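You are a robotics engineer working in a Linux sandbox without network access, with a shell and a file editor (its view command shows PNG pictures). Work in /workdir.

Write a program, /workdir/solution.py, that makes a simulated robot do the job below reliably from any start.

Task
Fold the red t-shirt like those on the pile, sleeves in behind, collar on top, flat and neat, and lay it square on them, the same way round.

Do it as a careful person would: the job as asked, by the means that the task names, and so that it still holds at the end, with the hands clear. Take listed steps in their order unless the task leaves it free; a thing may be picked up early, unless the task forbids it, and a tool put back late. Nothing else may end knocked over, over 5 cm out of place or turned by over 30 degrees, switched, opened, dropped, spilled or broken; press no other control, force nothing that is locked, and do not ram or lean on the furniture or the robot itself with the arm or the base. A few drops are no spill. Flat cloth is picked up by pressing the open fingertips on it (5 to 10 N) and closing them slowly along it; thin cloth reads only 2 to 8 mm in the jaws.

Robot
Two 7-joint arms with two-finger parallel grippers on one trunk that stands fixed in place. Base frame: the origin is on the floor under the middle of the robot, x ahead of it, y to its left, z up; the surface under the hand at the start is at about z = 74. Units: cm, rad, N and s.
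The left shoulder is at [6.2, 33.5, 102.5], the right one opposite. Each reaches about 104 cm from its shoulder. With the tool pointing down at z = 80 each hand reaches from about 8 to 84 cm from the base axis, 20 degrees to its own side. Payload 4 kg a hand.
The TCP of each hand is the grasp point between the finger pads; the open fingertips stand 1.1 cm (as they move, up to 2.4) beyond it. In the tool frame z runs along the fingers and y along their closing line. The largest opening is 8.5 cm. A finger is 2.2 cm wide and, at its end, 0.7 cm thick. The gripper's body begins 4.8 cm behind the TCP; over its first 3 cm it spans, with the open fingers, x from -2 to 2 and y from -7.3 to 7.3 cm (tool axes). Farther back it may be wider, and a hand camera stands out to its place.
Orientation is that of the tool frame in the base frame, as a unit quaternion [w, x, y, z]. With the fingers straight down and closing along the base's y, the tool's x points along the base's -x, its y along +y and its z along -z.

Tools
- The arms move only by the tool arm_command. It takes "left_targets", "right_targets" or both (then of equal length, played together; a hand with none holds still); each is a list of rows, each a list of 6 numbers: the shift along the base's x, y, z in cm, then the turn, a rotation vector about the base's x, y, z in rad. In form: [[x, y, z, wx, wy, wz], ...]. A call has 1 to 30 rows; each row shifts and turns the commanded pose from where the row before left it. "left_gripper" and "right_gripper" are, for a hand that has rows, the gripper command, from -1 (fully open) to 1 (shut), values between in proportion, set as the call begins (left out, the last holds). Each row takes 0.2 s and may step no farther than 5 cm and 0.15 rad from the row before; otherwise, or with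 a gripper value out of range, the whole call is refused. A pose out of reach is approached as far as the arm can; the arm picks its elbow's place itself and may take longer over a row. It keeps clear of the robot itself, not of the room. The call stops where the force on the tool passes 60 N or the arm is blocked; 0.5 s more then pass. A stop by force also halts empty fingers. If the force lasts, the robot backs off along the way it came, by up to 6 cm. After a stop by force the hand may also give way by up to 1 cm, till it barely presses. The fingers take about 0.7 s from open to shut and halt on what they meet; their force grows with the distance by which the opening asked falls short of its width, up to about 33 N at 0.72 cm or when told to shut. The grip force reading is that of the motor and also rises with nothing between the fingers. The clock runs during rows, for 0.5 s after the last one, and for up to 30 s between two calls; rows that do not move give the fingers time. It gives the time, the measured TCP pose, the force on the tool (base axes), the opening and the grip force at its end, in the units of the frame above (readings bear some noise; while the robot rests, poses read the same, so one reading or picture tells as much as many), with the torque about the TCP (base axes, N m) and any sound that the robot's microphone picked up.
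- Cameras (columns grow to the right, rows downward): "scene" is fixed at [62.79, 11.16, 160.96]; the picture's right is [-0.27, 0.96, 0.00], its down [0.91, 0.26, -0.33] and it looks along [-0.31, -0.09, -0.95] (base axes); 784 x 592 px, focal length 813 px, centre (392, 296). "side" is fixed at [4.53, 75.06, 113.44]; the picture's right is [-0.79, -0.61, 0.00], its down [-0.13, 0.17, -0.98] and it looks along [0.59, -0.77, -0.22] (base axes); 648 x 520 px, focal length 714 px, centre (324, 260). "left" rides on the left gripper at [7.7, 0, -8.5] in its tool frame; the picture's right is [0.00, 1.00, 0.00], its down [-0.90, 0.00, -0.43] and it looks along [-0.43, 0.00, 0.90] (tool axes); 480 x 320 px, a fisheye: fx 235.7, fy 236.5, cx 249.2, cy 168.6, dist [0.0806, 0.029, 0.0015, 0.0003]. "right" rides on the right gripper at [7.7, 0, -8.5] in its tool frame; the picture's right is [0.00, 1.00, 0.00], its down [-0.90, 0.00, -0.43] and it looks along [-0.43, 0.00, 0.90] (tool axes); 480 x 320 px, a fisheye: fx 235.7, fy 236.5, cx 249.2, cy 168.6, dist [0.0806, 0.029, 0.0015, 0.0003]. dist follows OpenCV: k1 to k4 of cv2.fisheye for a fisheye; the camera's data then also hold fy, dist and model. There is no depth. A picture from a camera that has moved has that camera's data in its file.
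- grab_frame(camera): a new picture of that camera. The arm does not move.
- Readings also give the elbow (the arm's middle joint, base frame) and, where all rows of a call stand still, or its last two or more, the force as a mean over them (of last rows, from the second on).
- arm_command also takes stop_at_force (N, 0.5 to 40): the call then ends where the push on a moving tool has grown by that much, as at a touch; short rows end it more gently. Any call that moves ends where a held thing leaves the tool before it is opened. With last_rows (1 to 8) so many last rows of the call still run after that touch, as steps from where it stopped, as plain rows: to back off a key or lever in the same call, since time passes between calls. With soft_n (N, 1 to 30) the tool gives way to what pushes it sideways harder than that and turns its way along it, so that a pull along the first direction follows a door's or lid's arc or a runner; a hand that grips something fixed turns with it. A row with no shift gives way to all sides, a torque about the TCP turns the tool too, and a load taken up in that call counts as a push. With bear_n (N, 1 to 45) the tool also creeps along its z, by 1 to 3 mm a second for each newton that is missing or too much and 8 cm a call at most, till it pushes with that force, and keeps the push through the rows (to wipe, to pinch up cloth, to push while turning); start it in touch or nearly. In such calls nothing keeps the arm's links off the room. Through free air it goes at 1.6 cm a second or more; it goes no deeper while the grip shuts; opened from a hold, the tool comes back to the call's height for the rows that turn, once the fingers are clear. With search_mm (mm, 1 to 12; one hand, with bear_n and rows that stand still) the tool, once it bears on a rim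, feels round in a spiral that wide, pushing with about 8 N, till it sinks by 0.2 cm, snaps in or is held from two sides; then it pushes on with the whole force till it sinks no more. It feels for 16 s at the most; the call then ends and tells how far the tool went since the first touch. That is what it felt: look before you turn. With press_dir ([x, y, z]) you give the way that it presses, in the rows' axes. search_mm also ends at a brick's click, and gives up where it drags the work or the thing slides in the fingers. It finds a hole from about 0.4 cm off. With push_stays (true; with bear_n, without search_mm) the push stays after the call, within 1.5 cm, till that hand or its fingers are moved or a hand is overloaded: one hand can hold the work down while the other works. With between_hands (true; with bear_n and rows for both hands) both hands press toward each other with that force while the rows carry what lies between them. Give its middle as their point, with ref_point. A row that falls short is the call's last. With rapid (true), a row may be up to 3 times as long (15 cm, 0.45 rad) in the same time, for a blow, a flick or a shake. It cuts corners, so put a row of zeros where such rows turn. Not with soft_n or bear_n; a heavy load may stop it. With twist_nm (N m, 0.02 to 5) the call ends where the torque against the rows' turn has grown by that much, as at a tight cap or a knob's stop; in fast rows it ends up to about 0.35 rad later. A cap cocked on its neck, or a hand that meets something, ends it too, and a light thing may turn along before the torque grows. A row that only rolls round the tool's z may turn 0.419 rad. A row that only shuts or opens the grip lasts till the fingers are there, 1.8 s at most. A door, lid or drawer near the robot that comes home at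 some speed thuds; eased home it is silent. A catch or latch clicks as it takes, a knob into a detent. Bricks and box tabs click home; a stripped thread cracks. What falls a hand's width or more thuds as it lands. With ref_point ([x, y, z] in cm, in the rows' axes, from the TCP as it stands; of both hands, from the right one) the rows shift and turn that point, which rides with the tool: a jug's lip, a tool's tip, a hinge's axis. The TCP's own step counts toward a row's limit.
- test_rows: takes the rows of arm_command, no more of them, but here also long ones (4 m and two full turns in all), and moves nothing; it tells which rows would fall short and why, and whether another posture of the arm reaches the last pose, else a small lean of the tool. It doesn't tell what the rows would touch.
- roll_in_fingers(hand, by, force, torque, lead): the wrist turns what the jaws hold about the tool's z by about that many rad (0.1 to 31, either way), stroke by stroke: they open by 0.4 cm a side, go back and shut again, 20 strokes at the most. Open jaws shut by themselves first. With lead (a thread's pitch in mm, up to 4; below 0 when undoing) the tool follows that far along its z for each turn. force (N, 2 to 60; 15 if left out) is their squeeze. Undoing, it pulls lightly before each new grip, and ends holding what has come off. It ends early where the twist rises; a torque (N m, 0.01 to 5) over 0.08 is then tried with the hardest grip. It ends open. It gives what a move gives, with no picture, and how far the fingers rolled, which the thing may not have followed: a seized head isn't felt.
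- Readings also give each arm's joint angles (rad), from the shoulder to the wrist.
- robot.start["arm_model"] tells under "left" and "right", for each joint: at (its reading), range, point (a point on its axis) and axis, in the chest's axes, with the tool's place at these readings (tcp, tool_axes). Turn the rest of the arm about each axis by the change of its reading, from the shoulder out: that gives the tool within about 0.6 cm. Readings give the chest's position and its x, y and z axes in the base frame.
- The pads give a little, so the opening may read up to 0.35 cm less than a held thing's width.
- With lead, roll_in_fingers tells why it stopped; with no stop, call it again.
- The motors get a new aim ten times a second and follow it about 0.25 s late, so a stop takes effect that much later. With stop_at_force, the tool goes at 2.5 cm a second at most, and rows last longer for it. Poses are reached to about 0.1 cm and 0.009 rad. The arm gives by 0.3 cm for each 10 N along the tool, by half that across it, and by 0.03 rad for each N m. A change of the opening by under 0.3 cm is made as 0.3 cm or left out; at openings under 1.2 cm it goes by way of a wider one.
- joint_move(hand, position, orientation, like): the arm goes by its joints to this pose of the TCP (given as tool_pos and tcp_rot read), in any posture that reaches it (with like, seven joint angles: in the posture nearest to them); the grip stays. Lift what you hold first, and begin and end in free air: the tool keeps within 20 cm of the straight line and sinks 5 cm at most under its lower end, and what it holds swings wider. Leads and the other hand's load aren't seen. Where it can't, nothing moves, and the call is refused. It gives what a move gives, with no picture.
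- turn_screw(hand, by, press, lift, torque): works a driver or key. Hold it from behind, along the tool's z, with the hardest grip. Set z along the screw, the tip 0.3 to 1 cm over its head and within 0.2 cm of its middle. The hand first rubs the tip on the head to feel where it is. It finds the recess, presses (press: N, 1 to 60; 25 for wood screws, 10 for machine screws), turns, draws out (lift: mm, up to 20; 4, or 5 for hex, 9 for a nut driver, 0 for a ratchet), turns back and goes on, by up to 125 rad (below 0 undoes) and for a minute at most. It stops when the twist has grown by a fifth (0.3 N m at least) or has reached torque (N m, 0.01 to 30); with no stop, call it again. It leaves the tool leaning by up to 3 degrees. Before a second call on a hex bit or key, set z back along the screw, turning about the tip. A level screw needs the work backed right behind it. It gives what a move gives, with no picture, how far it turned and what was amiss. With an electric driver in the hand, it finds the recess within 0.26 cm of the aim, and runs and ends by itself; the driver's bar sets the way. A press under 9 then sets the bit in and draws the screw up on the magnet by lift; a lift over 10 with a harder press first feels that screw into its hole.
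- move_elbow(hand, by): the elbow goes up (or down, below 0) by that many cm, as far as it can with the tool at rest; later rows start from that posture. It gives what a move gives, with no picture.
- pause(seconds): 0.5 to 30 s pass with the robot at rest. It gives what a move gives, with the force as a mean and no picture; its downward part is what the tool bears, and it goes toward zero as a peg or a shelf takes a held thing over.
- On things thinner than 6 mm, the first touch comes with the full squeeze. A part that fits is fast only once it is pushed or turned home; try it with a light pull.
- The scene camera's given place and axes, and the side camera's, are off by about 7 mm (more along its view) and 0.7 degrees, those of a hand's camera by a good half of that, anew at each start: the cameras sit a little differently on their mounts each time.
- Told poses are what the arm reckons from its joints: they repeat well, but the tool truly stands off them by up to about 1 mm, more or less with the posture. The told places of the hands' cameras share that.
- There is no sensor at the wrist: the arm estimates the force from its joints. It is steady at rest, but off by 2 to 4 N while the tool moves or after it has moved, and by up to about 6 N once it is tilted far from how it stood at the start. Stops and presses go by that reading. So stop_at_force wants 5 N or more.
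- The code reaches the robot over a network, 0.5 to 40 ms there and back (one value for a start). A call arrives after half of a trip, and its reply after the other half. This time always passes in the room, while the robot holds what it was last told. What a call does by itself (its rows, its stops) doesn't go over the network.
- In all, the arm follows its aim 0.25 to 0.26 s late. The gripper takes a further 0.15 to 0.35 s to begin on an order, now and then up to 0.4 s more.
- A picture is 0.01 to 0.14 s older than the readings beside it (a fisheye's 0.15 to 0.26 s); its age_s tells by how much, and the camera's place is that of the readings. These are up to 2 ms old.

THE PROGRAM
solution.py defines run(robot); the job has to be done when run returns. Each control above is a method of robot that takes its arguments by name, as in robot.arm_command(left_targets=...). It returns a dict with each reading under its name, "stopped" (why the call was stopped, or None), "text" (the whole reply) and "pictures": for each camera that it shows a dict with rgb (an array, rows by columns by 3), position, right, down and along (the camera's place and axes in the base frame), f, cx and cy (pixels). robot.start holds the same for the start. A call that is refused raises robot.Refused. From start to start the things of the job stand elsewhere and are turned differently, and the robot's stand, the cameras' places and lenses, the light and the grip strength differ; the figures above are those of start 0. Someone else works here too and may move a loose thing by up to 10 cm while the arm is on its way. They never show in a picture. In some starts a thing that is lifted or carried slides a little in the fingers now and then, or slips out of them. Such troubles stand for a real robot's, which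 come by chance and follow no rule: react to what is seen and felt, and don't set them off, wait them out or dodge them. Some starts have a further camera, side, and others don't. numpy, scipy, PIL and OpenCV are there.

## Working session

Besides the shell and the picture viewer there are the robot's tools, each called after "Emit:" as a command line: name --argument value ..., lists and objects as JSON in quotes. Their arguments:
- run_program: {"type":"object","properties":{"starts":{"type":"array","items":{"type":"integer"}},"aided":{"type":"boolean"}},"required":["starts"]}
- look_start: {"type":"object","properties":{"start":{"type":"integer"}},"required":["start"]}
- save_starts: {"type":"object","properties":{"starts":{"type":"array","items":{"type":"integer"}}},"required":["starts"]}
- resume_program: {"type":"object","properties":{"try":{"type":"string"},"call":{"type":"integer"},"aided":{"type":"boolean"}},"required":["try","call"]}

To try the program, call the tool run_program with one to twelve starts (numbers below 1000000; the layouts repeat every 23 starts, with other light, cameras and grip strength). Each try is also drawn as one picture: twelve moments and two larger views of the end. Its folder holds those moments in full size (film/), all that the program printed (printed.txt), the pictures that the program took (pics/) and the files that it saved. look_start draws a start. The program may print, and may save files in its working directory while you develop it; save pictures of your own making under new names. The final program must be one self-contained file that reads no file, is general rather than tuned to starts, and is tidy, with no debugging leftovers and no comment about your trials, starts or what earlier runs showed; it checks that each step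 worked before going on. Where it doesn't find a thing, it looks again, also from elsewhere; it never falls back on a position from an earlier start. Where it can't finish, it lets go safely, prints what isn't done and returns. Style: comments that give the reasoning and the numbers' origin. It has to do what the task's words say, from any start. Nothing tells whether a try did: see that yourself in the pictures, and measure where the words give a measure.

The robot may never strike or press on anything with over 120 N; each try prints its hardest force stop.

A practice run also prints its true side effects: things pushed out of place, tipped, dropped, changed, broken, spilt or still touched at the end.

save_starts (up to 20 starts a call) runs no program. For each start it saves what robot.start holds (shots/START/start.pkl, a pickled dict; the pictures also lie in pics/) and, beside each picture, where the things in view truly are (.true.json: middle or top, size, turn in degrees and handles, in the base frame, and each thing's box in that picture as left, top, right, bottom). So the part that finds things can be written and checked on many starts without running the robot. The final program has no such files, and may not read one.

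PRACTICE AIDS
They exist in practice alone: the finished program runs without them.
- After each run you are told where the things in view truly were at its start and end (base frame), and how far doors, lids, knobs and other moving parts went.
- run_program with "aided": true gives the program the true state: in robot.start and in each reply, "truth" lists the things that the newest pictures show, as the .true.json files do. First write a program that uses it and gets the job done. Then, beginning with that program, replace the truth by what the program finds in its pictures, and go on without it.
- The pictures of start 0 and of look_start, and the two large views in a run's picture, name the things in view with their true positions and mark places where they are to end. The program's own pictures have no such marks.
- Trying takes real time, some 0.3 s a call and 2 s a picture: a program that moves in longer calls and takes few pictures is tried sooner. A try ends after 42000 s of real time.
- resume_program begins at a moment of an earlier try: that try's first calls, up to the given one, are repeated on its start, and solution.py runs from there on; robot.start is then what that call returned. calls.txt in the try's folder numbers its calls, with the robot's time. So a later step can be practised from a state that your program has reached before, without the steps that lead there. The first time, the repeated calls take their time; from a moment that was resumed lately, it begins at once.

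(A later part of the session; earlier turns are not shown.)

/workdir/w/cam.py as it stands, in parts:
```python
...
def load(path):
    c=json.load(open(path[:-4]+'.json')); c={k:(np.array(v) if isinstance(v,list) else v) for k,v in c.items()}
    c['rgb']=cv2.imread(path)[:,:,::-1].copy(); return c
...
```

View /workdir/w/s.png

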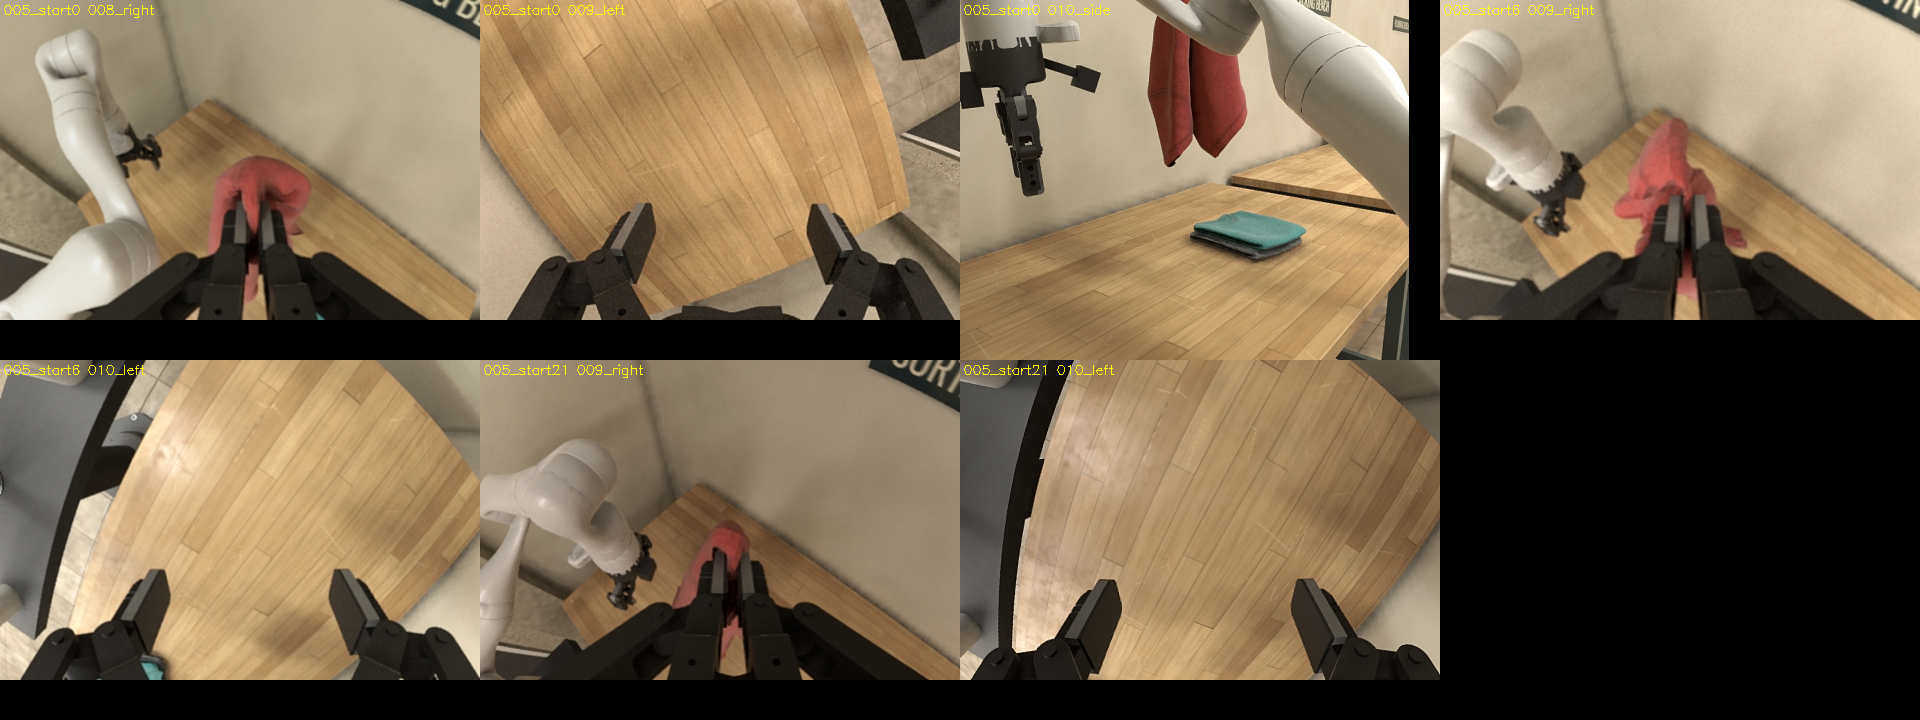

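```bash
cd /workdir; pkill -f "ps aux" ; cat > w/lib0.py <<'E'
import time, json, numpy as np, cv2
from scipy.spatial.transform import Rotation as Rot
UP=np.array([0,0,1.0])
SH={'left':np.array([6.2,33.4,102.5]),'right':np.array([6.2,-33.4,102.5])}
SIDE={'left':1,'right':-1}
TIP=2.4; ZT=74.0
def unit(a): return np.array([np.cos(a),np.sin(a)])
def ang(v): return np.arctan2(v[1],v[0])
def wrap(a): return (a+np.pi)%(2*np.pi)-np.pi
def norm(v): return np.asarray(v)/np.linalg.norm(v)
def frame(p):
    c,s=unit(p[3]); M=np.array([[c,s,0],[s,-c,0],[0,0,-1.0]])
    return Rot.from_rotvec([p[5],-p[4],0]).as_matrix()@M
def azim(hand,p): return ang(np.asarray(p)[:2]-SH[hand][:2])
def tip_len(w): return np.interp(w,[0,2,4,6,8.5],[2.4,2.35,2.17,1.85,1.1])
def cmd(w): return float(np.clip(1-2*w/8.5,-1,1))
def reach(hand,p,lim=70.5):
    z=frame(p)[:,2]; d=np.array(p[:3])-33.35*z-SH[hand]; L=np.linalg.norm(d)
    if not 27<L<lim: return False
    a=np.arccos((L*L+31.45**2-42.1**2)/(2*L*31.45)); u=d/L; v=norm(UP-u*u[2])
    fore=u*np.cos(a)-v*np.sin(a)
    return fore@z>np.cos(1.9)
def air(hand,xy,z,head,least=0.0):
    for t in np.arange(least,1.7,0.04):
        p=np.r_[xy[:2],z,head,t*unit(azim(hand,xy))]
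        if reach(hand,p,69): return p
    print('NO REACH',hand,xy,z); return np.r_[xy[:2],z,head,1.2*unit(azim(hand,xy))]
def near_head(hand,xy,head):
    az=azim(hand,xy); return az+(head-az+np.pi/2)%np.pi-np.pi/2
def ground(hand,xy,head,w,dz=0.0):
    head=near_head(hand,xy,head); az=azim(hand,xy)
    for k in (0,0.25,0.5,0.75,1):
        hd=head+(az-head)*k
        for t in np.arange(0,0.8,0.04):
            p=np.r_[xy[:2]-1.1*np.cos(t)*min(1,t*4)*-unit(hd)*0.5,ZT+dz+1.1*np.sin(t)-(TIP-tip_len(w))*np.cos(t),hd,t*unit(hd)]
            if reach(hand,p,71) and reach(hand,p+[0,0,6,0,0,0],72.5): return p
    print('NO GROUND',hand,xy); return p
def up(p,dz): return p+np.array([0,0,dz,0,0,0])
class R:
    def __init__(s,robot):
        s.robot=robot; s.r=robot.start; s.t0=time.time(); s.head={}; s.aim={}
        for h in SH:
            s.head[h]=azim(h,s.r[h+'_tool_pos'])-SIDE[h]*s.r[h+'_joint angles'][6]
            s.aim[h]=s.pose(h)
    def pose(s,h):
        q=s.r[h+'_tcp_rot']; M=Rot.from_quat(q[1:]+q[:1]).as_matrix(); z=M[:,2]
        t=np.arccos(np.clip(-z[2],-1,1)); lean=z[:2]/max(np.linalg.norm(z[:2]),1e-9)*t
        x=Rot.from_rotvec([-lean[1],lean[0],0]).as_matrix()@M[:,0]
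        a=s.head[h]+wrap(ang(x)-s.head[h]); s.head[h]=a
        return np.r_[np.array(s.r[h+'_tool_pos'])+TIP*z,a,lean]
    def move(s,paths,grip=None,step=4.8,turn=0.14,wait=0,hold=0,tag='',**kw):
        rows={h:[[0.0]*6]*wait for h in paths}; prev={h:s.aim[h] for h in paths}
        for k in range(len(next(iter(paths.values())))):
            n=1
            while True:
                new={}
                for h in paths:
                    P=[prev[h]+(paths[h][k]-prev[h])*i/n for i in range(n+1)]; F=[frame(p) for p in P]
                    T=[p[:3]-TIP*f[:,2] for p,f in zip(P,F)]
                    new[h]=np.array([np.r_[T[i+1]-T[i],Rot.from_matrix(F[i+1]@F[i].T).as_rotvec()] for i in range(n)])
                over=max(max(np.linalg.norm(r[:,:3],axis=1).max()/step,np.linalg.norm(r[:,3:],axis=1).max()/turn) for r in new.values())
                if over<=1: break
                n=max(n+1,int(n*over))
            for h in paths: rows[h]=rows[h]+new[h].tolist(); prev[h]=np.array(paths[h][k],float)
        for h in paths: rows[h]=rows[h]+[[0.0]*6]*hold
        n=len(next(iter(rows.values())))
        for i in range(0,n,30):
            a={h+'_targets':rows[h][i:i+30] for h in paths}
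            for h,g in (grip or {}).items(): a[h+'_gripper']=cmd(g)
            s.call(tag,**a,**kw)
            if s.r['stopped'] or 'out of reach' in s.r['text']: break
        for h in paths:
            s.head[h]=prev[h][3]; m=s.pose(h)
            s.aim[h]=prev[h] if np.linalg.norm(m[:3]-prev[h][:3])<1 and np.abs(m[3:]-prev[h][3:]).max()<0.06 and not s.r['stopped'] and 'out of reach' not in s.r['text'] and 'bear_n' not in kw else m
    def still(s,hands,n,grip=None,tag='',**kw):
        s.move({h:[s.aim[h]] for h in hands},grip=grip,wait=n-1,tag=tag,**kw)
    def call(s,tag,**a):
        t=time.time(); t1=s.r['time']; s.r=s.robot.arm_command(**a); r=s.r
        hs=[h for h in SH if h+'_targets' in a]
        print(f"[{tag}] t={r['time']} dt={r['time']-t1:.1f} rows={len(a[hs[0]+'_targets'])} real={time.time()-t:.0f}",r['stopped'] or '',*[f"{h[0].upper()} {r[h+'_tool_pos']} F{r[h+'_force']} w={r[h+'_gripper_width']} g={r[h+'_gripper_force']}" for h in hs],flush=True)
        for l in r['text'].split('\n'):
            if not any(l.startswith(x) for x in ('time','left_','right_','chest','left joints','right joints')): print('    ',l)
    def pic(s,*cams):
        out=[]
        for c in cams:
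            r=s.robot.grab_frame(camera=c); out.append(r['pictures'][c])
            for t in r.get('truth',[]):
                if t['name'].startswith('red'): s.truth=t
        if hasattr(s,'truth'): print('   truth',cams,s.truth['own_corners'],s.truth['neck'],s.truth['lies_open'],s.truth['centre'],flush=True)
        return out
E
cat > w/e3.py <<'E'
def run(robot):
    s=R(robot); L,Rr='left','right'
    t=[x for x in robot.start['truth'] if x['name'].startswith('red')][0]; s.truth=t
    a=complex(*t['own_corners'][3][:2]); b=complex(*t['neck'][:2])
    a0=58.7-0.7j; b0=55.7+19j; k=(b-a)/(b0-a0); k/=abs(k)
    T=lambda z:a+(z-a0)*k
    key=round(t['centre'][0],1)
    V={51.0:0,59.5:1,56.3:2,49.0:3,63.3:4,41.0:5,56.4:6,59.9:7,62.3:8,62.7:9,48.8:10,62.1:11}[key]
    W=(4.5,3.0)[V%2]; across=(V//2)%2; second=('s','s','h')[V//4]
    x0=max(36,{4:43,7:33,8:37,9:36,11:39}.get(V,33))
    print('variant',V,'W',W,'across',across,'second',second)
    def pinch(g,tag):
        s.move({h:[up(p,7)] for h,p in g.items()},grip={h:W for h in g},tag=tag+' over')
        s.move({h:[up(p,2),p] for h,p in g.items()},tag=tag+' down')
        s.move({h:[up(p,0.1),up(p,0.25),up(p,0.25),up(p,0.25),up(p,4)] for h,p in g.items()},grip={h:0 for h in g},wait=2,tag=tag+' pinch')
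        s.pic(*g)
    def look(c):
        s.move({L:[air(L,c+[0,14],108,0,0.3)],Rr:[air(Rr,c+[0,-14],108,0,0.3)]},tag='look'); s.pic(L,Rr)
        s.move({L:[air(L,[42,48],105,0)],Rr:[air(Rr,[42,-35],105,0)]},tag='clear'); s.pic('scene','side')
    def let_go():
        s.move({h:[up(s.aim[h],0.5),up(s.aim[h],9)] for h in SH},grip={h:5 for h in SH},wait=3,tag='let go')
    p=T(60.0-1.0j); p=np.array([p.real,p.imag]); out=-1.2+np.angle(k)
    g=ground(Rr,p,out+across*np.pi/2,W,0.1)
    s.move({Rr:[air(Rr,[45,-15],102,g[3])],L:[air(L,[45,45],102,0)]},grip={Rr:W},tag='turn')
    pinch({Rr:g},'first')
    hd=g[3]
    s.move({Rr:[air(Rr,p,96,hd),air(Rr,[55,24],121,0.5),air(Rr,[55,-12],84,0.3),air(Rr,[55,-19],84,0.3)],L:[air(L,[45,50],102,0)]*3+[air(L,[52,30],102,0)]},tag='lay1')
    s.pic(L,Rr,'scene','side')
    c=np.array(s.truth['own_corners'])[:,:2]; tip=c[2 if second=='s' else 1]
    d=norm(s.aim[Rr][:2]-tip); p=tip+1.8*d
    g=ground(L,p,ang(d)+across*np.pi/2,W,0.1)
    pinch({L:g},'second')
    D=np.linalg.norm(s.aim[Rr][:3]-g[:3]); print('D',D); D=min(max(D,38),41)
    yc=10
    def both(x,z,D): return {L:air(L,[x,yc+D/2],z,0),Rr:air(Rr,[x,yc-D/2],z,0)}
    def path(*a): return {h:[x[h] for x in a] for h in SH}
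    s.move(path(both(50,95,D-3),both(x0+2,114,D)),tag='hang2')
    s.pic(L,Rr,'scene','side')
    s.move(path(both(x0+30,80,D),both(x0+36,75.5,D)),tag='lay2')
    let_go(); look(np.array([x0+18,yc]))
    c=np.array(s.truth['own_corners'])[:,:2]; n=np.array(s.truth['neck'])[:2]
    if second=='s':
        A,B=(c[0],c[1]) if c[0][1]>c[1][1] else (c[1],c[0]); e=norm(A-B); inw=norm(n-(A+B)/2)
        pa,pb=A-1.8*e+1.8*inw,B+1.8*e+1.8*inw; hd=ang(inw)+across*np.pi/2; D=max(np.linalg.norm(pa-pb),23)
    else:
        A,B=(c[2],c[3]) if c[2][1]>c[3][1] else (c[3],c[2]); m=np.array(s.truth['centre'])[:2]
        pa,pb=A+1.8*norm(m-A),B+1.8*norm(m-B); hd=0; D=39
    pinch({L:ground(L,pa,hd,W,0.1),Rr:ground(Rr,pb,hd,W,0.1)},'third')
    print('D',D,np.linalg.norm(A-B))
    s.move(path(both(48,95,D-1),both(x0+2,116,D)),tag='hang3')
    s.pic(L,Rr,'scene','side')
    s.move(path(both(x0+32,80,D),both(x0+39,75.5,D)),tag='lay3')
    let_go(); look(np.array([x0+20,yc]))
E
cat w/lib0.py w/e3.py > solution.py
cat > w/mock.py <<'E'
"""kinematics-free stand-in for catching plain coding errors"""
import pickle,json,sys,numpy as np,runpy
from scipy.spatial.transform import Rotation as Rot
class Robot:
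    class Refused(Exception): pass
    def __init__(s,n):
        s.start=pickle.load(open(f'/workdir/shots/{n}/start.pkl','rb')); s.start['truth']=json.load(open(f'/workdir/shots/{n}/pics/000_scene.true.json'))['things']
        s.r=dict(s.start); s.r['text']='time'
    def arm_command(s,**a):
        r=dict(s.r)
        for h in ('left','right'):
            rows=a.get(h+'_targets')
            if rows is None: continue
            assert 1<=len(rows)<=30; json.dumps(rows)
            p=np.array(r[h+'_tool_pos']); q=r[h+'_tcp_rot']; M=Rot.from_quat(q[1:]+q[:1]); k=3 if a.get('rapid') else 1
            for w in rows:
                assert np.linalg.norm(w[:3])<=5*k and np.linalg.norm(w[3:])<=.15*k
                p=p+w[:3]; M=Rot.from_rotvec(w[3:])*M
            q=M.as_quat().tolist(); r[h+'_tool_pos']=p.round(2).tolist(); r[h+'_tcp_rot']=q[3:]+q[:3]; n=len(rows)
        r['time']=round(r['time']+.5+.2*n,1); s.r=r; return r
    def grab_frame(s,camera): return {'pictures':s.start['pictures'],'truth':s.start['truth']}
if __name__=='__main__':
    for n in sys.argv[1:]: runpy.run_path('/workdir/solution.py')['run'](Robot(int(n)))
E
python3 w/mock.py 5 | grep -v truth | cut -c1-150; python3 w/mock.py 3 5 6 8 9 10 11 15 18 2 16 7 | grep -E "NO|variant"
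```

```text
variant 1 W 3.0 across 0 second s
[turn] t=6.5 dt=6.5 rows=30 real=0  L [45.01, 44.51, 104.49] F[0.0, 0.0, 0.0] w=8.5 g=0.1 R [45.21, -15.09, 104.4] F[0.0, 0.0, 0.0] w=8.5 g=0.0
[turn] t=7.2 dt=0.7 rows=1 real=0  L [45.0, 45.0, 104.4] F[0.0, 0.0, 0.0] w=8.5 g=0.1 R [45.0, -15.0, 104.4] F[0.0, 0.0, 0.0] w=8.5 g=0.0
[first over] t=9.1 dt=1.9 rows=7 real=0  R [66.72, -5.27, 83.36] F[0.0, 0.0, 0.0] w=8.5 g=0.0
[first down] t=10.2 dt=1.1 rows=3 real=0  R [66.72, -5.27, 76.36] F[0.0, 0.0, 0.0] w=8.5 g=0.0
[first pinch] t=12.1 dt=1.9 rows=7 real=0  R [66.72, -5.27, 80.36] F[0.0, 0.0, 0.0] w=8.5 g=0.0
[lay1] t=18.6 dt=6.5 rows=30 real=0  L [47.8, 42.0, 104.4] F[0.0, 0.0, 0.0] w=8.5 g=0.1 R [55.0, -14.8, 86.4] F[0.0, 0.0, 0.0] w=8.5 g=0.0
[lay1] t=19.7 dt=1.1 rows=3 real=0  L [52.0, 30.0, 104.4] F[0.0, 0.0, 0.0] w=8.5 g=0.1 R [55.0, -19.0, 86.4] F[0.0, 0.0, 0.0] w=8.5 g=0.0
[second over] t=22.6 dt=2.9 rows=12 real=0  L [56.41, 10.0, 83.36] F[0.0, 0.0, 0.0] w=8.5 g=0.1
[second down] t=23.7 dt=1.1 rows=3 real=0  L [56.41, 10.0, 76.36] F[0.0, 0.0, 0.0] w=8.5 g=0.1
[second pinch] t=25.6 dt=1.9 rows=7 real=0  L [56.41, 10.0, 80.36] F[0.0, 0.0, 0.0] w=8.5 g=0.1
D 30.723284075287193
[hang2] t=29.5 dt=3.9 rows=17 real=0  L [38.0, 29.0, 116.4] F[0.0, 0.0, 0.0] w=8.5 g=0.1 R [38.0, -9.0, 116.4] F[0.0, 0.0, 0.0] w=8.5 g=0.0
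[lay2] t=32.4 dt=2.9 rows=12 real=0  L [72.0, 29.0, 77.9] F[0.0, 0.0, 0.0] w=8.5 g=0.1 R [71.82, -9.07, 77.89] F[0.0, 0.0, 0.0] w=8.5 g=0.0
[let go] t=34.1 dt=1.7 rows=6 real=0  L [72.0, 29.0, 86.9] F[0.0, 0.0, 0.0] w=8.5 g=0.1 R [71.82, -9.07, 86.89] F[0.0, 0.0, 0.0] w=8.5 g=0.0
[look] t=36.0 dt=1.9 rows=7 real=0  L [53.3, 24.14, 110.29] F[0.0, 0.0, 0.0] w=8.5 g=0.1 R [53.4, -4.37, 110.29] F[0.0, 0.0, 0.0] w=8.5 g=0.0
[clear] t=37.9 dt=1.9 rows=7 real=0  L [42.0, 48.0, 107.4] F[0.0, 0.0, 0.0] w=8.5 g=0.1 R [42.0, -35.0, 107.4] F[0.0, 0.0, 0.0] w=8.5 g=0.0
[third over] t=40.8 dt=2.9 rows=12 real=0  L [59.23, 8.17, 83.36] F[0.0, 0.0, 0.0] w=8.5 g=0.1 R [60.56, 5.41, 83.36] F[0.0, 0.0, 0.0] w=8.5 g=0.0
[third down] t=41.9 dt=1.1 rows=3 real=0  L [59.23, 8.17, 76.36] F[0.0, 0.0, 0.0] w=8.5 g=0.1 R [60.56, 5.41, 76.36] F[0.0, 0.0, 0.0] w=8.5 g=0.0
[third pinch] t=43.8 dt=1.9 rows=7 real=0  L [59.23, 8.17, 80.36] F[0.0, 0.0, 0.0] w=8.5 g=0.1 R [60.56, 5.41, 80.36] F[0.0, 0.0, 0.0] w=8.5 g=0.0
D 23 6.6640828326184565
[hang3] t=47.7 dt=3.9 rows=17 real=0  L [38.0, 21.5, 118.4] F[0.0, 0.0, 0.0] w=8.5 g=0.1 R [38.0, -1.5, 118.4] F[0.0, 0.0, 0.0] w=8.5 g=0.0
[lay3] t=50.6 dt=2.9 rows=12 real=0  L [74.91, 21.52, 77.9] F[0.0, 0.0, 0.0] w=8.5 g=0.1 R [74.48, -1.74, 77.83] F[0.0, 0.0, 0.0] w=8.5 g=0.0
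[let go] t=52.3 dt=1.7 rows=6 real=0  L [74.91, 21.52, 86.9] F[0.0, 0.0, 0.0] w=8.5 g=0.1 R [74.48, -1.74, 86.83] F[0.0, 0.0, 0.0] w=8.5 g=0.0
[look] t=54.2 dt=1.9 rows=7 real=0  L [55.31, 24.14, 110.29] F[0.0, 0.0, 0.0] w=8.5 g=0.1 R [55.39, -4.36, 110.29] F[0.0, 0.0, 0.0] w=8.5 g=0.0
[clear] t=56.1 dt=1.9 rows=7 real=0  L [42.01, 48.01, 107.4] F[0.0, 0.0, 0.0] w=8.5 g=0.1 R [42.0, -35.0, 107.4] F[0.0, 0.0, 0.0] w=8.5 g=0.0
variant 0 W 4.5 across 0 second s
variant 1 W 3.0 across 0 second s
variant 2 W 4.5 across 1 second s
variant 3 W 3.0 across 1 second s
variant 4 W 4.5 across 0 second s
variant 5 W 3.0 across 0 second s
variant 6 W 4.5 across 1 second s
variant 7 W 3.0 across 1 second s
variant 8 W 4.5 across 0 second h
variant 9 W 3.0 across 0 second h
variant 10 W 4.5 across 1 second h
variant 11 W 3.0 across 1 second h
```

Emit:
run_program --starts '[3,5,6,8,9,10,11,15,18,2,16,7]' --aided true

```text
start 3: the program ran to its end; ended at 71 s after 46 calls; force stops 0; side effects: none; picture: runs/006_start3/film.png
truly, at the start (base frame, cm): red t-shirt middle [51.0, -0.8, 76.6], its own corners (two of the hem, then the upper outer ends) [[52.8, -1.4, 74.1], [49.3, 4.3, 74.1], [47.1, 7.8, 74.5], [57.8, -8.0, 74.1]], the middle of its top edge [50.8, 10.7, 74.1], 24% lying open; folded teal t-shirt middle [47.5, -30.7, 77.1], turned -92.0 degrees; folded grey t-shirt middle [48.5, -30.6, 75.0], turned -95.0 degrees
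truly, at the end (base frame, cm): red t-shirt middle [61.7, 10.3, 74.7], its own corners (two of the hem, then the upper outer ends) [[73.1, -3.5, 74.6], [73.1, 24.1, 74.6], [49.7, 27.5, 75.0], [53.6, -9.7, 75.3]], the middle of its top edge [44.1, 9.9, 74.2], 72% lying open; folded teal t-shirt middle [47.5, -30.7, 77.1], turned -92.0 degrees; folded grey t-shirt middle [48.5, -30.6, 75.0], turned -95.0 degrees
9, -0.9, 0.5] w=5.04 g=0.1
[look] t=46.1 dt=2.9 rows=7 real=8  L [53.33, 24.19, 110.36] F[0.7, 1.2, 1.5] w=5.0 g=0.1 R [53.55, -4.46, 110.41] F[0.7, 1.0, 0.4] w=5.04 g=0.0
   truth ('left', 'right') [[49.4, -9.3, 74.2], [46.5, 20.4, 74.2], [74.1, 32.8, 75.9], [71.3, -8.3, 74.6]] [74.1, 11.9, 75.2] 0.62 [65.1, 8.6, 74.9]
[clear] t=48.2 dt=2.1 rows=7 real=5  L [42.02, 48.14, 107.46] F[-0.2, 0.5, 0.8] w=5.0 g=0.0 R [42.02, -35.13, 107.5] F[2.2, 0.2, -0.2] w=5.04 g=0.1
   truth ('scene', 'side') [[49.4, -9.3, 74.2], [46.5, 20.4, 74.2], [74.1, 32.8, 75.9], [71.3, -8.3, 74.6]] [74.1, 11.9, 75.2] 0.62 [65.1, 8.6, 74.9]
[third over] t=50.8 dt=2.6 rows=8 real=6  L [48.46, 19.04, 83.17] F[0.4, 1.2, 0.7] w=4.48 g=0.1 R [51.06, -7.13, 83.22] F[0.3, -0.3, 0.1] w=4.52 g=0.1
[third down] t=51.9 dt=1.1 rows=3 real=22  L [48.42, 19.0, 76.4] F[0.5, 1.1, 3.6] w=4.52 g=0.7 R [51.04, -7.16, 76.41] F[1.3, 0.0, 3.5] w=4.56 g=0.6
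[third pinch] t=58.6 dt=6.7 rows=7 real=414  L [48.39, 18.84, 80.26] F[2.2, -3.4, -0.4] w=0.4 g=33.1 R [50.92, -6.92, 80.17] F[0.3, 3.2, -0.4] w=0.32 g=32.9
   truth ('left', 'right') [[48.8, -8.1, 77.9], [46.6, 19.1, 77.0], [72.8, 32.6, 75.8], [71.4, -8.4, 74.5]] [74.0, 11.9, 75.2] 0.59 [64.6, 8.4, 75.5]
D 26.241246622753547 29.841246622753548
[hang3] t=61.0 dt=2.4 rows=9 real=109  L [37.95, 23.02, 118.43] F[2.2, -1.6, -0.3] w=0.4 g=32.7 R [38.02, -3.01, 118.52] F[1.3, 3.9, -0.1] w=0.32 g=33.1
   truth ('left', 'right', 'scene', 'side') [[35.7, -3.7, 116.3], [36.3, 23.8, 115.2], [36.2, 27.9, 85.7], [37.2, -8.0, 89.1]] [40.6, 9.2, 80.2] 0.17 [39.7, 10.0, 99.1]
[lay3] t=64.2 dt=3.2 rows=12 real=119  L [74.84, 22.9, 77.88] F[-0.3, -3.5, 2.0] w=0.4 g=33.7 R [74.56, -3.01, 78.02] F[0.5, 2.9, 0.0] w=0.32 g=33.1
[let go] t=66.7 dt=2.5 rows=6 real=44  L [74.8, 23.17, 86.92] F[0.1, 1.0, -0.2] w=5.04 g=0.0 R [74.65, -3.36, 86.94] F[2.0, -0.5, -0.4] w=4.96 g=0.0
[look] t=68.8 dt=2.1 rows=7 real=6  L [55.23, 24.13, 110.33] F[-0.5, 1.6, -0.7] w=5.04 g=0.0 R [55.39, -4.45, 110.45] F[1.1, -0.8, 0.5] w=4.96 g=0.1
   truth ('left', 'right') [[73.1, -3.5, 74.6], [73.1, 24.1, 74.6], [49.7, 27.5, 75.0], [53.6, -9.7, 75.3]] [44.1, 9.9, 74.2] 0.72 [61.7, 10.3, 74.7]
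[clear] t=70.9 dt=2.1 rows=7 real=5  L [41.89, 48.12, 107.39] F[0.7, -0.7, 0.5] w=5.04 g=0.1 R [42.09, -35.09, 107.47] F[0.6, -0.5, 0.0] w=4.96 g=0.0
   truth ('scene', 'side') [[73.1, -3.5, 74.6], [73.1, 24.1, 74.6], [49.7, 27.5, 75.0], [53.6, -9.7, 75.3]] [44.1, 9.9, 74.2] 0.72 [61.7, 10.3, 74.7]
wall 21:59:36

start 5: the program ran to its end; ended at 67 s after 47 calls; force stops 0; side effects: none; picture: runs/006_start5/film.png
truly, at the start (base frame, cm): red t-shirt middle [59.5, 2.8, 76.6], its own corners (two of the hem, then the upper outer ends) [[61.2, 2.0, 74.1], [58.3, 8.0, 74.1], [56.5, 11.8, 74.5], [65.4, -5.1, 74.1]], the middle of its top edge [60.5, 14.3, 74.1], 24% lying open; folded teal t-shirt middle [51.6, -26.6, 77.1], turned -116.0 degrees; folded grey t-shirt middle [52.5, -26.2, 75.0], turned -119.0 degrees
truly, at the end (base frame, cm): red t-shirt middle [61.1, 10.8, 74.7], its own corners (two of the hem, then the upper outer ends) [[72.3, -3.7, 74.8], [73.4, 25.6, 75.1], [48.9, 31.9, 75.9], [55.3, -8.7, 74.1]], the middle of its top edge [42.9, 11.3, 74.9], 76% lying open; folded teal t-shirt middle [51.6, -26.6, 77.1], turned -116.0 degrees; folded grey t-shirt middle [52.5, -26.2, 75.0], turned -119.0 degrees
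0.9, -0.3] w=5.0 g=0.1
[look] t=42.6 dt=2.8 rows=7 real=21  L [53.33, 24.19, 110.15] F[0.9, -0.1, 0.1] w=5.04 g=0.0 R [53.31, -4.24, 110.2] F[0.0, -0.2, -1.2] w=5.0 g=0.1
   truth ('left', 'right') [[47.8, -9.6, 74.2], [45.5, 19.2, 74.2], [70.0, 28.1, 75.8], [73.0, -6.3, 75.2]] [73.9, 12.0, 75.7] 0.64 [64.5, 7.9, 74.9]
[clear] t=44.8 dt=2.2 rows=7 real=5  L [42.07, 48.1, 107.3] F[0.4, -0.5, 0.0] w=5.04 g=0.1 R [41.92, -34.86, 107.32] F[0.7, 0.8, 0.9] w=5.0 g=0.1
   truth ('scene', 'side') [[47.8, -9.6, 74.2], [45.5, 19.2, 74.2], [70.0, 28.1, 75.8], [73.0, -6.3, 75.2]] [73.9, 12.0, 75.7] 0.64 [64.5, 7.9, 74.9]
[third over] t=48.0 dt=3.2 rows=9 real=9  L [47.45, 17.96, 83.3] F[-0.3, -0.4, 0.6] w=3.04 g=0.1 R [49.33, -7.2, 83.42] F[0.8, -0.9, 0.1] w=3.01 g=0.0
[third down] t=49.1 dt=1.1 rows=3 real=30  L [47.49, 17.92, 76.54] F[1.2, 0.0, 3.5] w=3.04 g=0.1 R [49.32, -7.18, 76.64] F[1.6, 1.2, 2.0] w=3.01 g=0.0
[third pinch] t=52.5 dt=3.4 rows=7 real=220  L [47.38, 17.94, 80.32] F[0.0, -2.6, -2.0] w=0.32 g=38.0 R [49.29, -7.25, 80.27] F[-0.3, 1.5, 0.5] w=0.28 g=37.8
   truth ('left', 'right') [[47.2, -9.0, 77.1], [45.8, 18.9, 77.0], [69.1, 27.9, 75.8], [73.0, -6.3, 75.2]] [73.7, 12.1, 75.7] 0.61 [64.1, 7.8, 75.5]
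D 25.291694308226372 28.891694308226366
[hang3] t=54.9 dt=2.4 rows=9 real=127  L [37.98, 22.76, 118.38] F[1.7, -1.8, -0.2] w=0.32 g=37.7 R [37.79, -2.49, 118.3] F[2.4, 2.5, -0.2] w=0.28 g=37.9
   truth ('left', 'right', 'scene', 'side') [[35.4, -3.9, 115.4], [36.5, 24.1, 115.1], [34.9, 28.2, 85.6], [41.5, -10.0, 86.3]] [39.4, 10.5, 79.3] 0.19 [40.0, 10.3, 98.3]
[lay3] t=58.3 dt=3.4 rows=12 real=187  L [74.97, 22.76, 77.79] F[-0.2, -3.1, 0.5] w=0.32 g=37.9 R [74.39, -2.72, 77.67] F[-0.4, 0.9, -0.4] w=0.28 g=37.7
[let go] t=61.7 dt=3.4 rows=6 real=94  L [74.9, 22.72, 86.7] F[1.3, 1.2, 0.8] w=5.04 g=0.0 R [74.42, -2.73, 86.75] F[1.2, 1.4, 0.9] w=5.0 g=0.0
[look] t=64.4 dt=2.7 rows=7 real=7  L [55.38, 24.19, 110.25] F[0.1, 1.2, 0.5] w=5.04 g=0.1 R [55.24, -4.23, 110.19] F[1.0, -1.7, 0.5] w=5.0 g=0.2
   truth ('left', 'right') [[72.3, -3.7, 74.8], [73.4, 25.6, 75.1], [48.9, 31.9, 75.9], [55.3, -8.7, 74.1]] [42.9, 11.3, 74.9] 0.76 [61.1, 10.8, 74.7]
[clear] t=67.2 dt=2.8 rows=7 real=7  L [42.03, 48.08, 107.34] F[0.1, -0.6, -0.5] w=5.04 g=0.2 R [41.94, -34.82, 107.33] F[0.7, 0.6, -0.6] w=5.0 g=0.0
   truth ('scene', 'side') [[72.3, -3.7, 74.8], [73.4, 25.6, 75.1], [48.9, 31.9, 75.9], [55.3, -8.7, 74.1]] [42.9, 11.3, 74.9] 0.76 [61.1, 10.8, 74.7]
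wall 21:52:29

start 6: the program ran to its end; ended at 73 s after 45 calls; force stops 0; side effects: none; picture: runs/006_start6/film.png
truly, at the start (base frame, cm): red t-shirt middle [56.3, 5.4, 76.6], its own corners (two of the hem, then the upper outer ends) [[58.1, 4.8, 74.1], [54.4, 10.4, 74.1], [52.1, 13.9, 74.5], [63.3, -1.7, 74.1]], the middle of its top edge [55.7, 16.8, 74.1], 24% lying open; folded teal t-shirt middle [48.2, -31.2, 77.1], turned -61.0 degrees; folded grey t-shirt middle [48.9, -30.7, 75.0], turned -64.0 degrees
truly, at the end (base frame, cm): red t-shirt middle [60.8, 8.7, 74.6], its own corners (two of the hem, then the upper outer ends) [[76.2, -5.2, 76.8], [77.7, 23.5, 77.0], [48.7, 28.1, 74.1], [51.7, -12.8, 75.4]], the middle of its top edge [42.4, 9.4, 74.2], 82% lying open; folded teal t-shirt middle [48.2, -31.2, 77.1], turned -61.0 degrees; folded grey t-shirt middle [48.9, -30.7, 75.0], turned -64.0 degrees
 g=0.0
[look] t=42.9 dt=2.6 rows=7 real=7  L [53.49, 24.05, 110.37] F[-1.1, -0.4, 0.3] w=5.04 g=0.1 R [53.5, -4.39, 110.12] F[-0.7, 1.0, -0.7] w=4.96 g=0.1
   truth ('left', 'right') [[48.2, -11.2, 74.2], [42.2, 19.5, 74.2], [73.9, 30.1, 76.3], [70.4, -10.7, 74.6]] [66.6, 10.6, 74.2] 0.69 [63.7, 7.3, 74.8]
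[clear] t=45.6 dt=2.7 rows=7 real=6  L [42.14, 47.96, 107.49] F[0.2, -1.2, -1.7] w=5.04 g=0.0 R [42.04, -34.99, 107.24] F[-1.0, 0.2, 0.1] w=5.0 g=0.1
   truth ('scene', 'side') [[48.2, -11.2, 74.2], [42.2, 19.5, 74.2], [73.9, 30.1, 76.3], [70.4, -10.7, 74.6]] [66.6, 10.6, 74.2] 0.69 [63.7, 7.3, 74.8]
[third over] t=49.7 dt=4.1 rows=14 real=10  L [44.36, 18.26, 83.26] F[-0.5, 0.2, 1.1] w=4.52 g=0.2 R [49.55, -9.02, 83.13] F[-0.6, 0.0, -1.7] w=4.48 g=0.0
[third down] t=50.8 dt=1.1 rows=3 real=30  L [44.35, 18.24, 76.42] F[-2.9, 1.6, 3.2] w=4.56 g=0.6 R [49.62, -9.0, 76.4] F[-2.0, -0.2, 6.7] w=4.52 g=1.2
[third pinch] t=57.5 dt=6.7 rows=7 real=389  L [44.39, 18.27, 80.28] F[-1.6, 0.1, -2.0] w=0.36 g=29.6 R [49.45, -9.07, 80.15] F[-1.8, -0.8, -1.6] w=0.6 g=7.2
   truth ('left', 'right') [[49.8, -10.8, 77.6], [43.3, 19.4, 77.8], [72.4, 30.3, 76.3], [70.4, -10.7, 74.5]] [66.3, 10.6, 74.2] 0.64 [62.4, 7.3, 75.3]
D 27.68082479730993 31.280824797309933
[hang3] t=61.9 dt=4.4 rows=19 real=195  L [38.09, 23.65, 118.61] F[-1.0, -4.3, -1.6] w=0.4 g=30.1 R [37.87, -3.81, 118.48] F[0.2, 2.2, -1.8] w=0.68 g=10.0
   truth ('left', 'right', 'scene', 'side') [[36.3, -3.5, 115.9], [36.8, 22.9, 116.1], [36.4, 27.8, 84.5], [35.1, -8.5, 87.4]] [39.6, 8.6, 79.4] 0.16 [38.7, 9.1, 98.2]
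[lay3] t=65.0 dt=3.1 rows=12 real=112  L [75.05, 23.5, 78.22] F[-0.9, -2.0, 0.4] w=0.36 g=29.5 R [74.44, -3.87, 78.0] F[-0.5, 4.5, 2.4] w=0.68 g=9.4
[let go] t=68.3 dt=3.3 rows=6 real=44  L [75.08, 23.78, 87.02] F[-1.5, 1.5, -1.7] w=5.04 g=0.0 R [74.53, -4.02, 86.78] F[-0.5, -0.2, -1.0] w=5.04 g=0.0
[look] t=71.0 dt=2.7 rows=7 real=7  L [55.56, 24.01, 110.4] F[0.5, 0.8, -0.6] w=5.04 g=0.1 R [55.43, -4.4, 110.21] F[-1.5, -1.2, 0.5] w=5.04 g=0.0
   truth ('left', 'right') [[76.2, -5.2, 76.8], [77.7, 23.5, 77.0], [48.7, 28.1, 74.1], [51.7, -12.8, 75.4]] [42.4, 9.4, 74.2] 0.82 [60.8, 8.7, 74.6]
[clear] t=73.1 dt=2.1 rows=7 real=4  L [42.19, 48.02, 107.48] F[-1.7, 0.8, 0.1] w=5.04 g=0.1 R [42.0, -35.09, 107.3] F[-1.5, -1.1, 0.3] w=5.04 g=0.0
   truth ('scene', 'side') [[76.2, -5.2, 76.8], [77.7, 23.5, 77.0], [48.7, 28.1, 74.1], [51.7, -12.8, 75.4]] [42.4, 9.4, 74.2] 0.82 [60.8, 8.7, 74.6]
wall 21:59:42

start 8: the program ran to its end; ended at 65 s after 45 calls; force stops 0; side effects: none; picture: runs/006_start8/film.png
truly, at the start (base frame, cm): red t-shirt middle [49.0, 16.3, 76.6], its own corners (two of the hem, then the upper outer ends) [[50.7, 15.6, 74.1], [47.5, 21.4, 74.1], [45.4, 25.1, 74.5], [55.4, 8.7, 74.1]], the middle of its top edge [49.3, 27.8, 74.1], 24% lying open; folded teal t-shirt middle [47.2, -29.7, 77.1], turned -96.0 degrees; folded grey t-shirt middle [48.2, -30.0, 75.0], turned -99.0 degrees
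truly, at the end (base frame, cm): red t-shirt middle [63.9, 8.8, 75.3], its own corners (two of the hem, then the upper outer ends) [[73.2, -1.3, 75.5], [55.5, 1.3, 75.4], [78.2, 24.4, 74.3], [48.4, -1.9, 74.1]], the middle of its top edge [58.5, 20.8, 74.3], 47% lying open; folded teal t-shirt middle [47.2, -29.7, 77.1], turned -96.0 degrees; folded grey t-shirt middle [48.2, -30.0, 75.0], turned -99.0 degrees
F[1.2, -0.4, 0.4] w=5.04 g=0.2
[look] t=34.6 dt=2.7 rows=7 real=26  L [53.39, 24.04, 110.25] F[3.7, 2.0, 0.2] w=5.04 g=0.1 R [53.42, -4.38, 110.16] F[-0.3, -1.1, -0.3] w=5.04 g=0.1
   truth ('left', 'right') [[52.6, 10.1, 74.4], [68.7, 30.3, 74.2], [71.3, 31.9, 75.5], [71.1, -11.1, 74.2]] [69.6, 11.0, 74.2] 0.42 [67.6, 10.6, 75.6]
[clear] t=36.6 dt=2.0 rows=7 real=5  L [42.02, 47.92, 107.4] F[2.4, 1.1, -0.2] w=5.04 g=0.0 R [41.87, -35.18, 107.27] F[1.6, -1.0, -0.2] w=5.04 g=0.2
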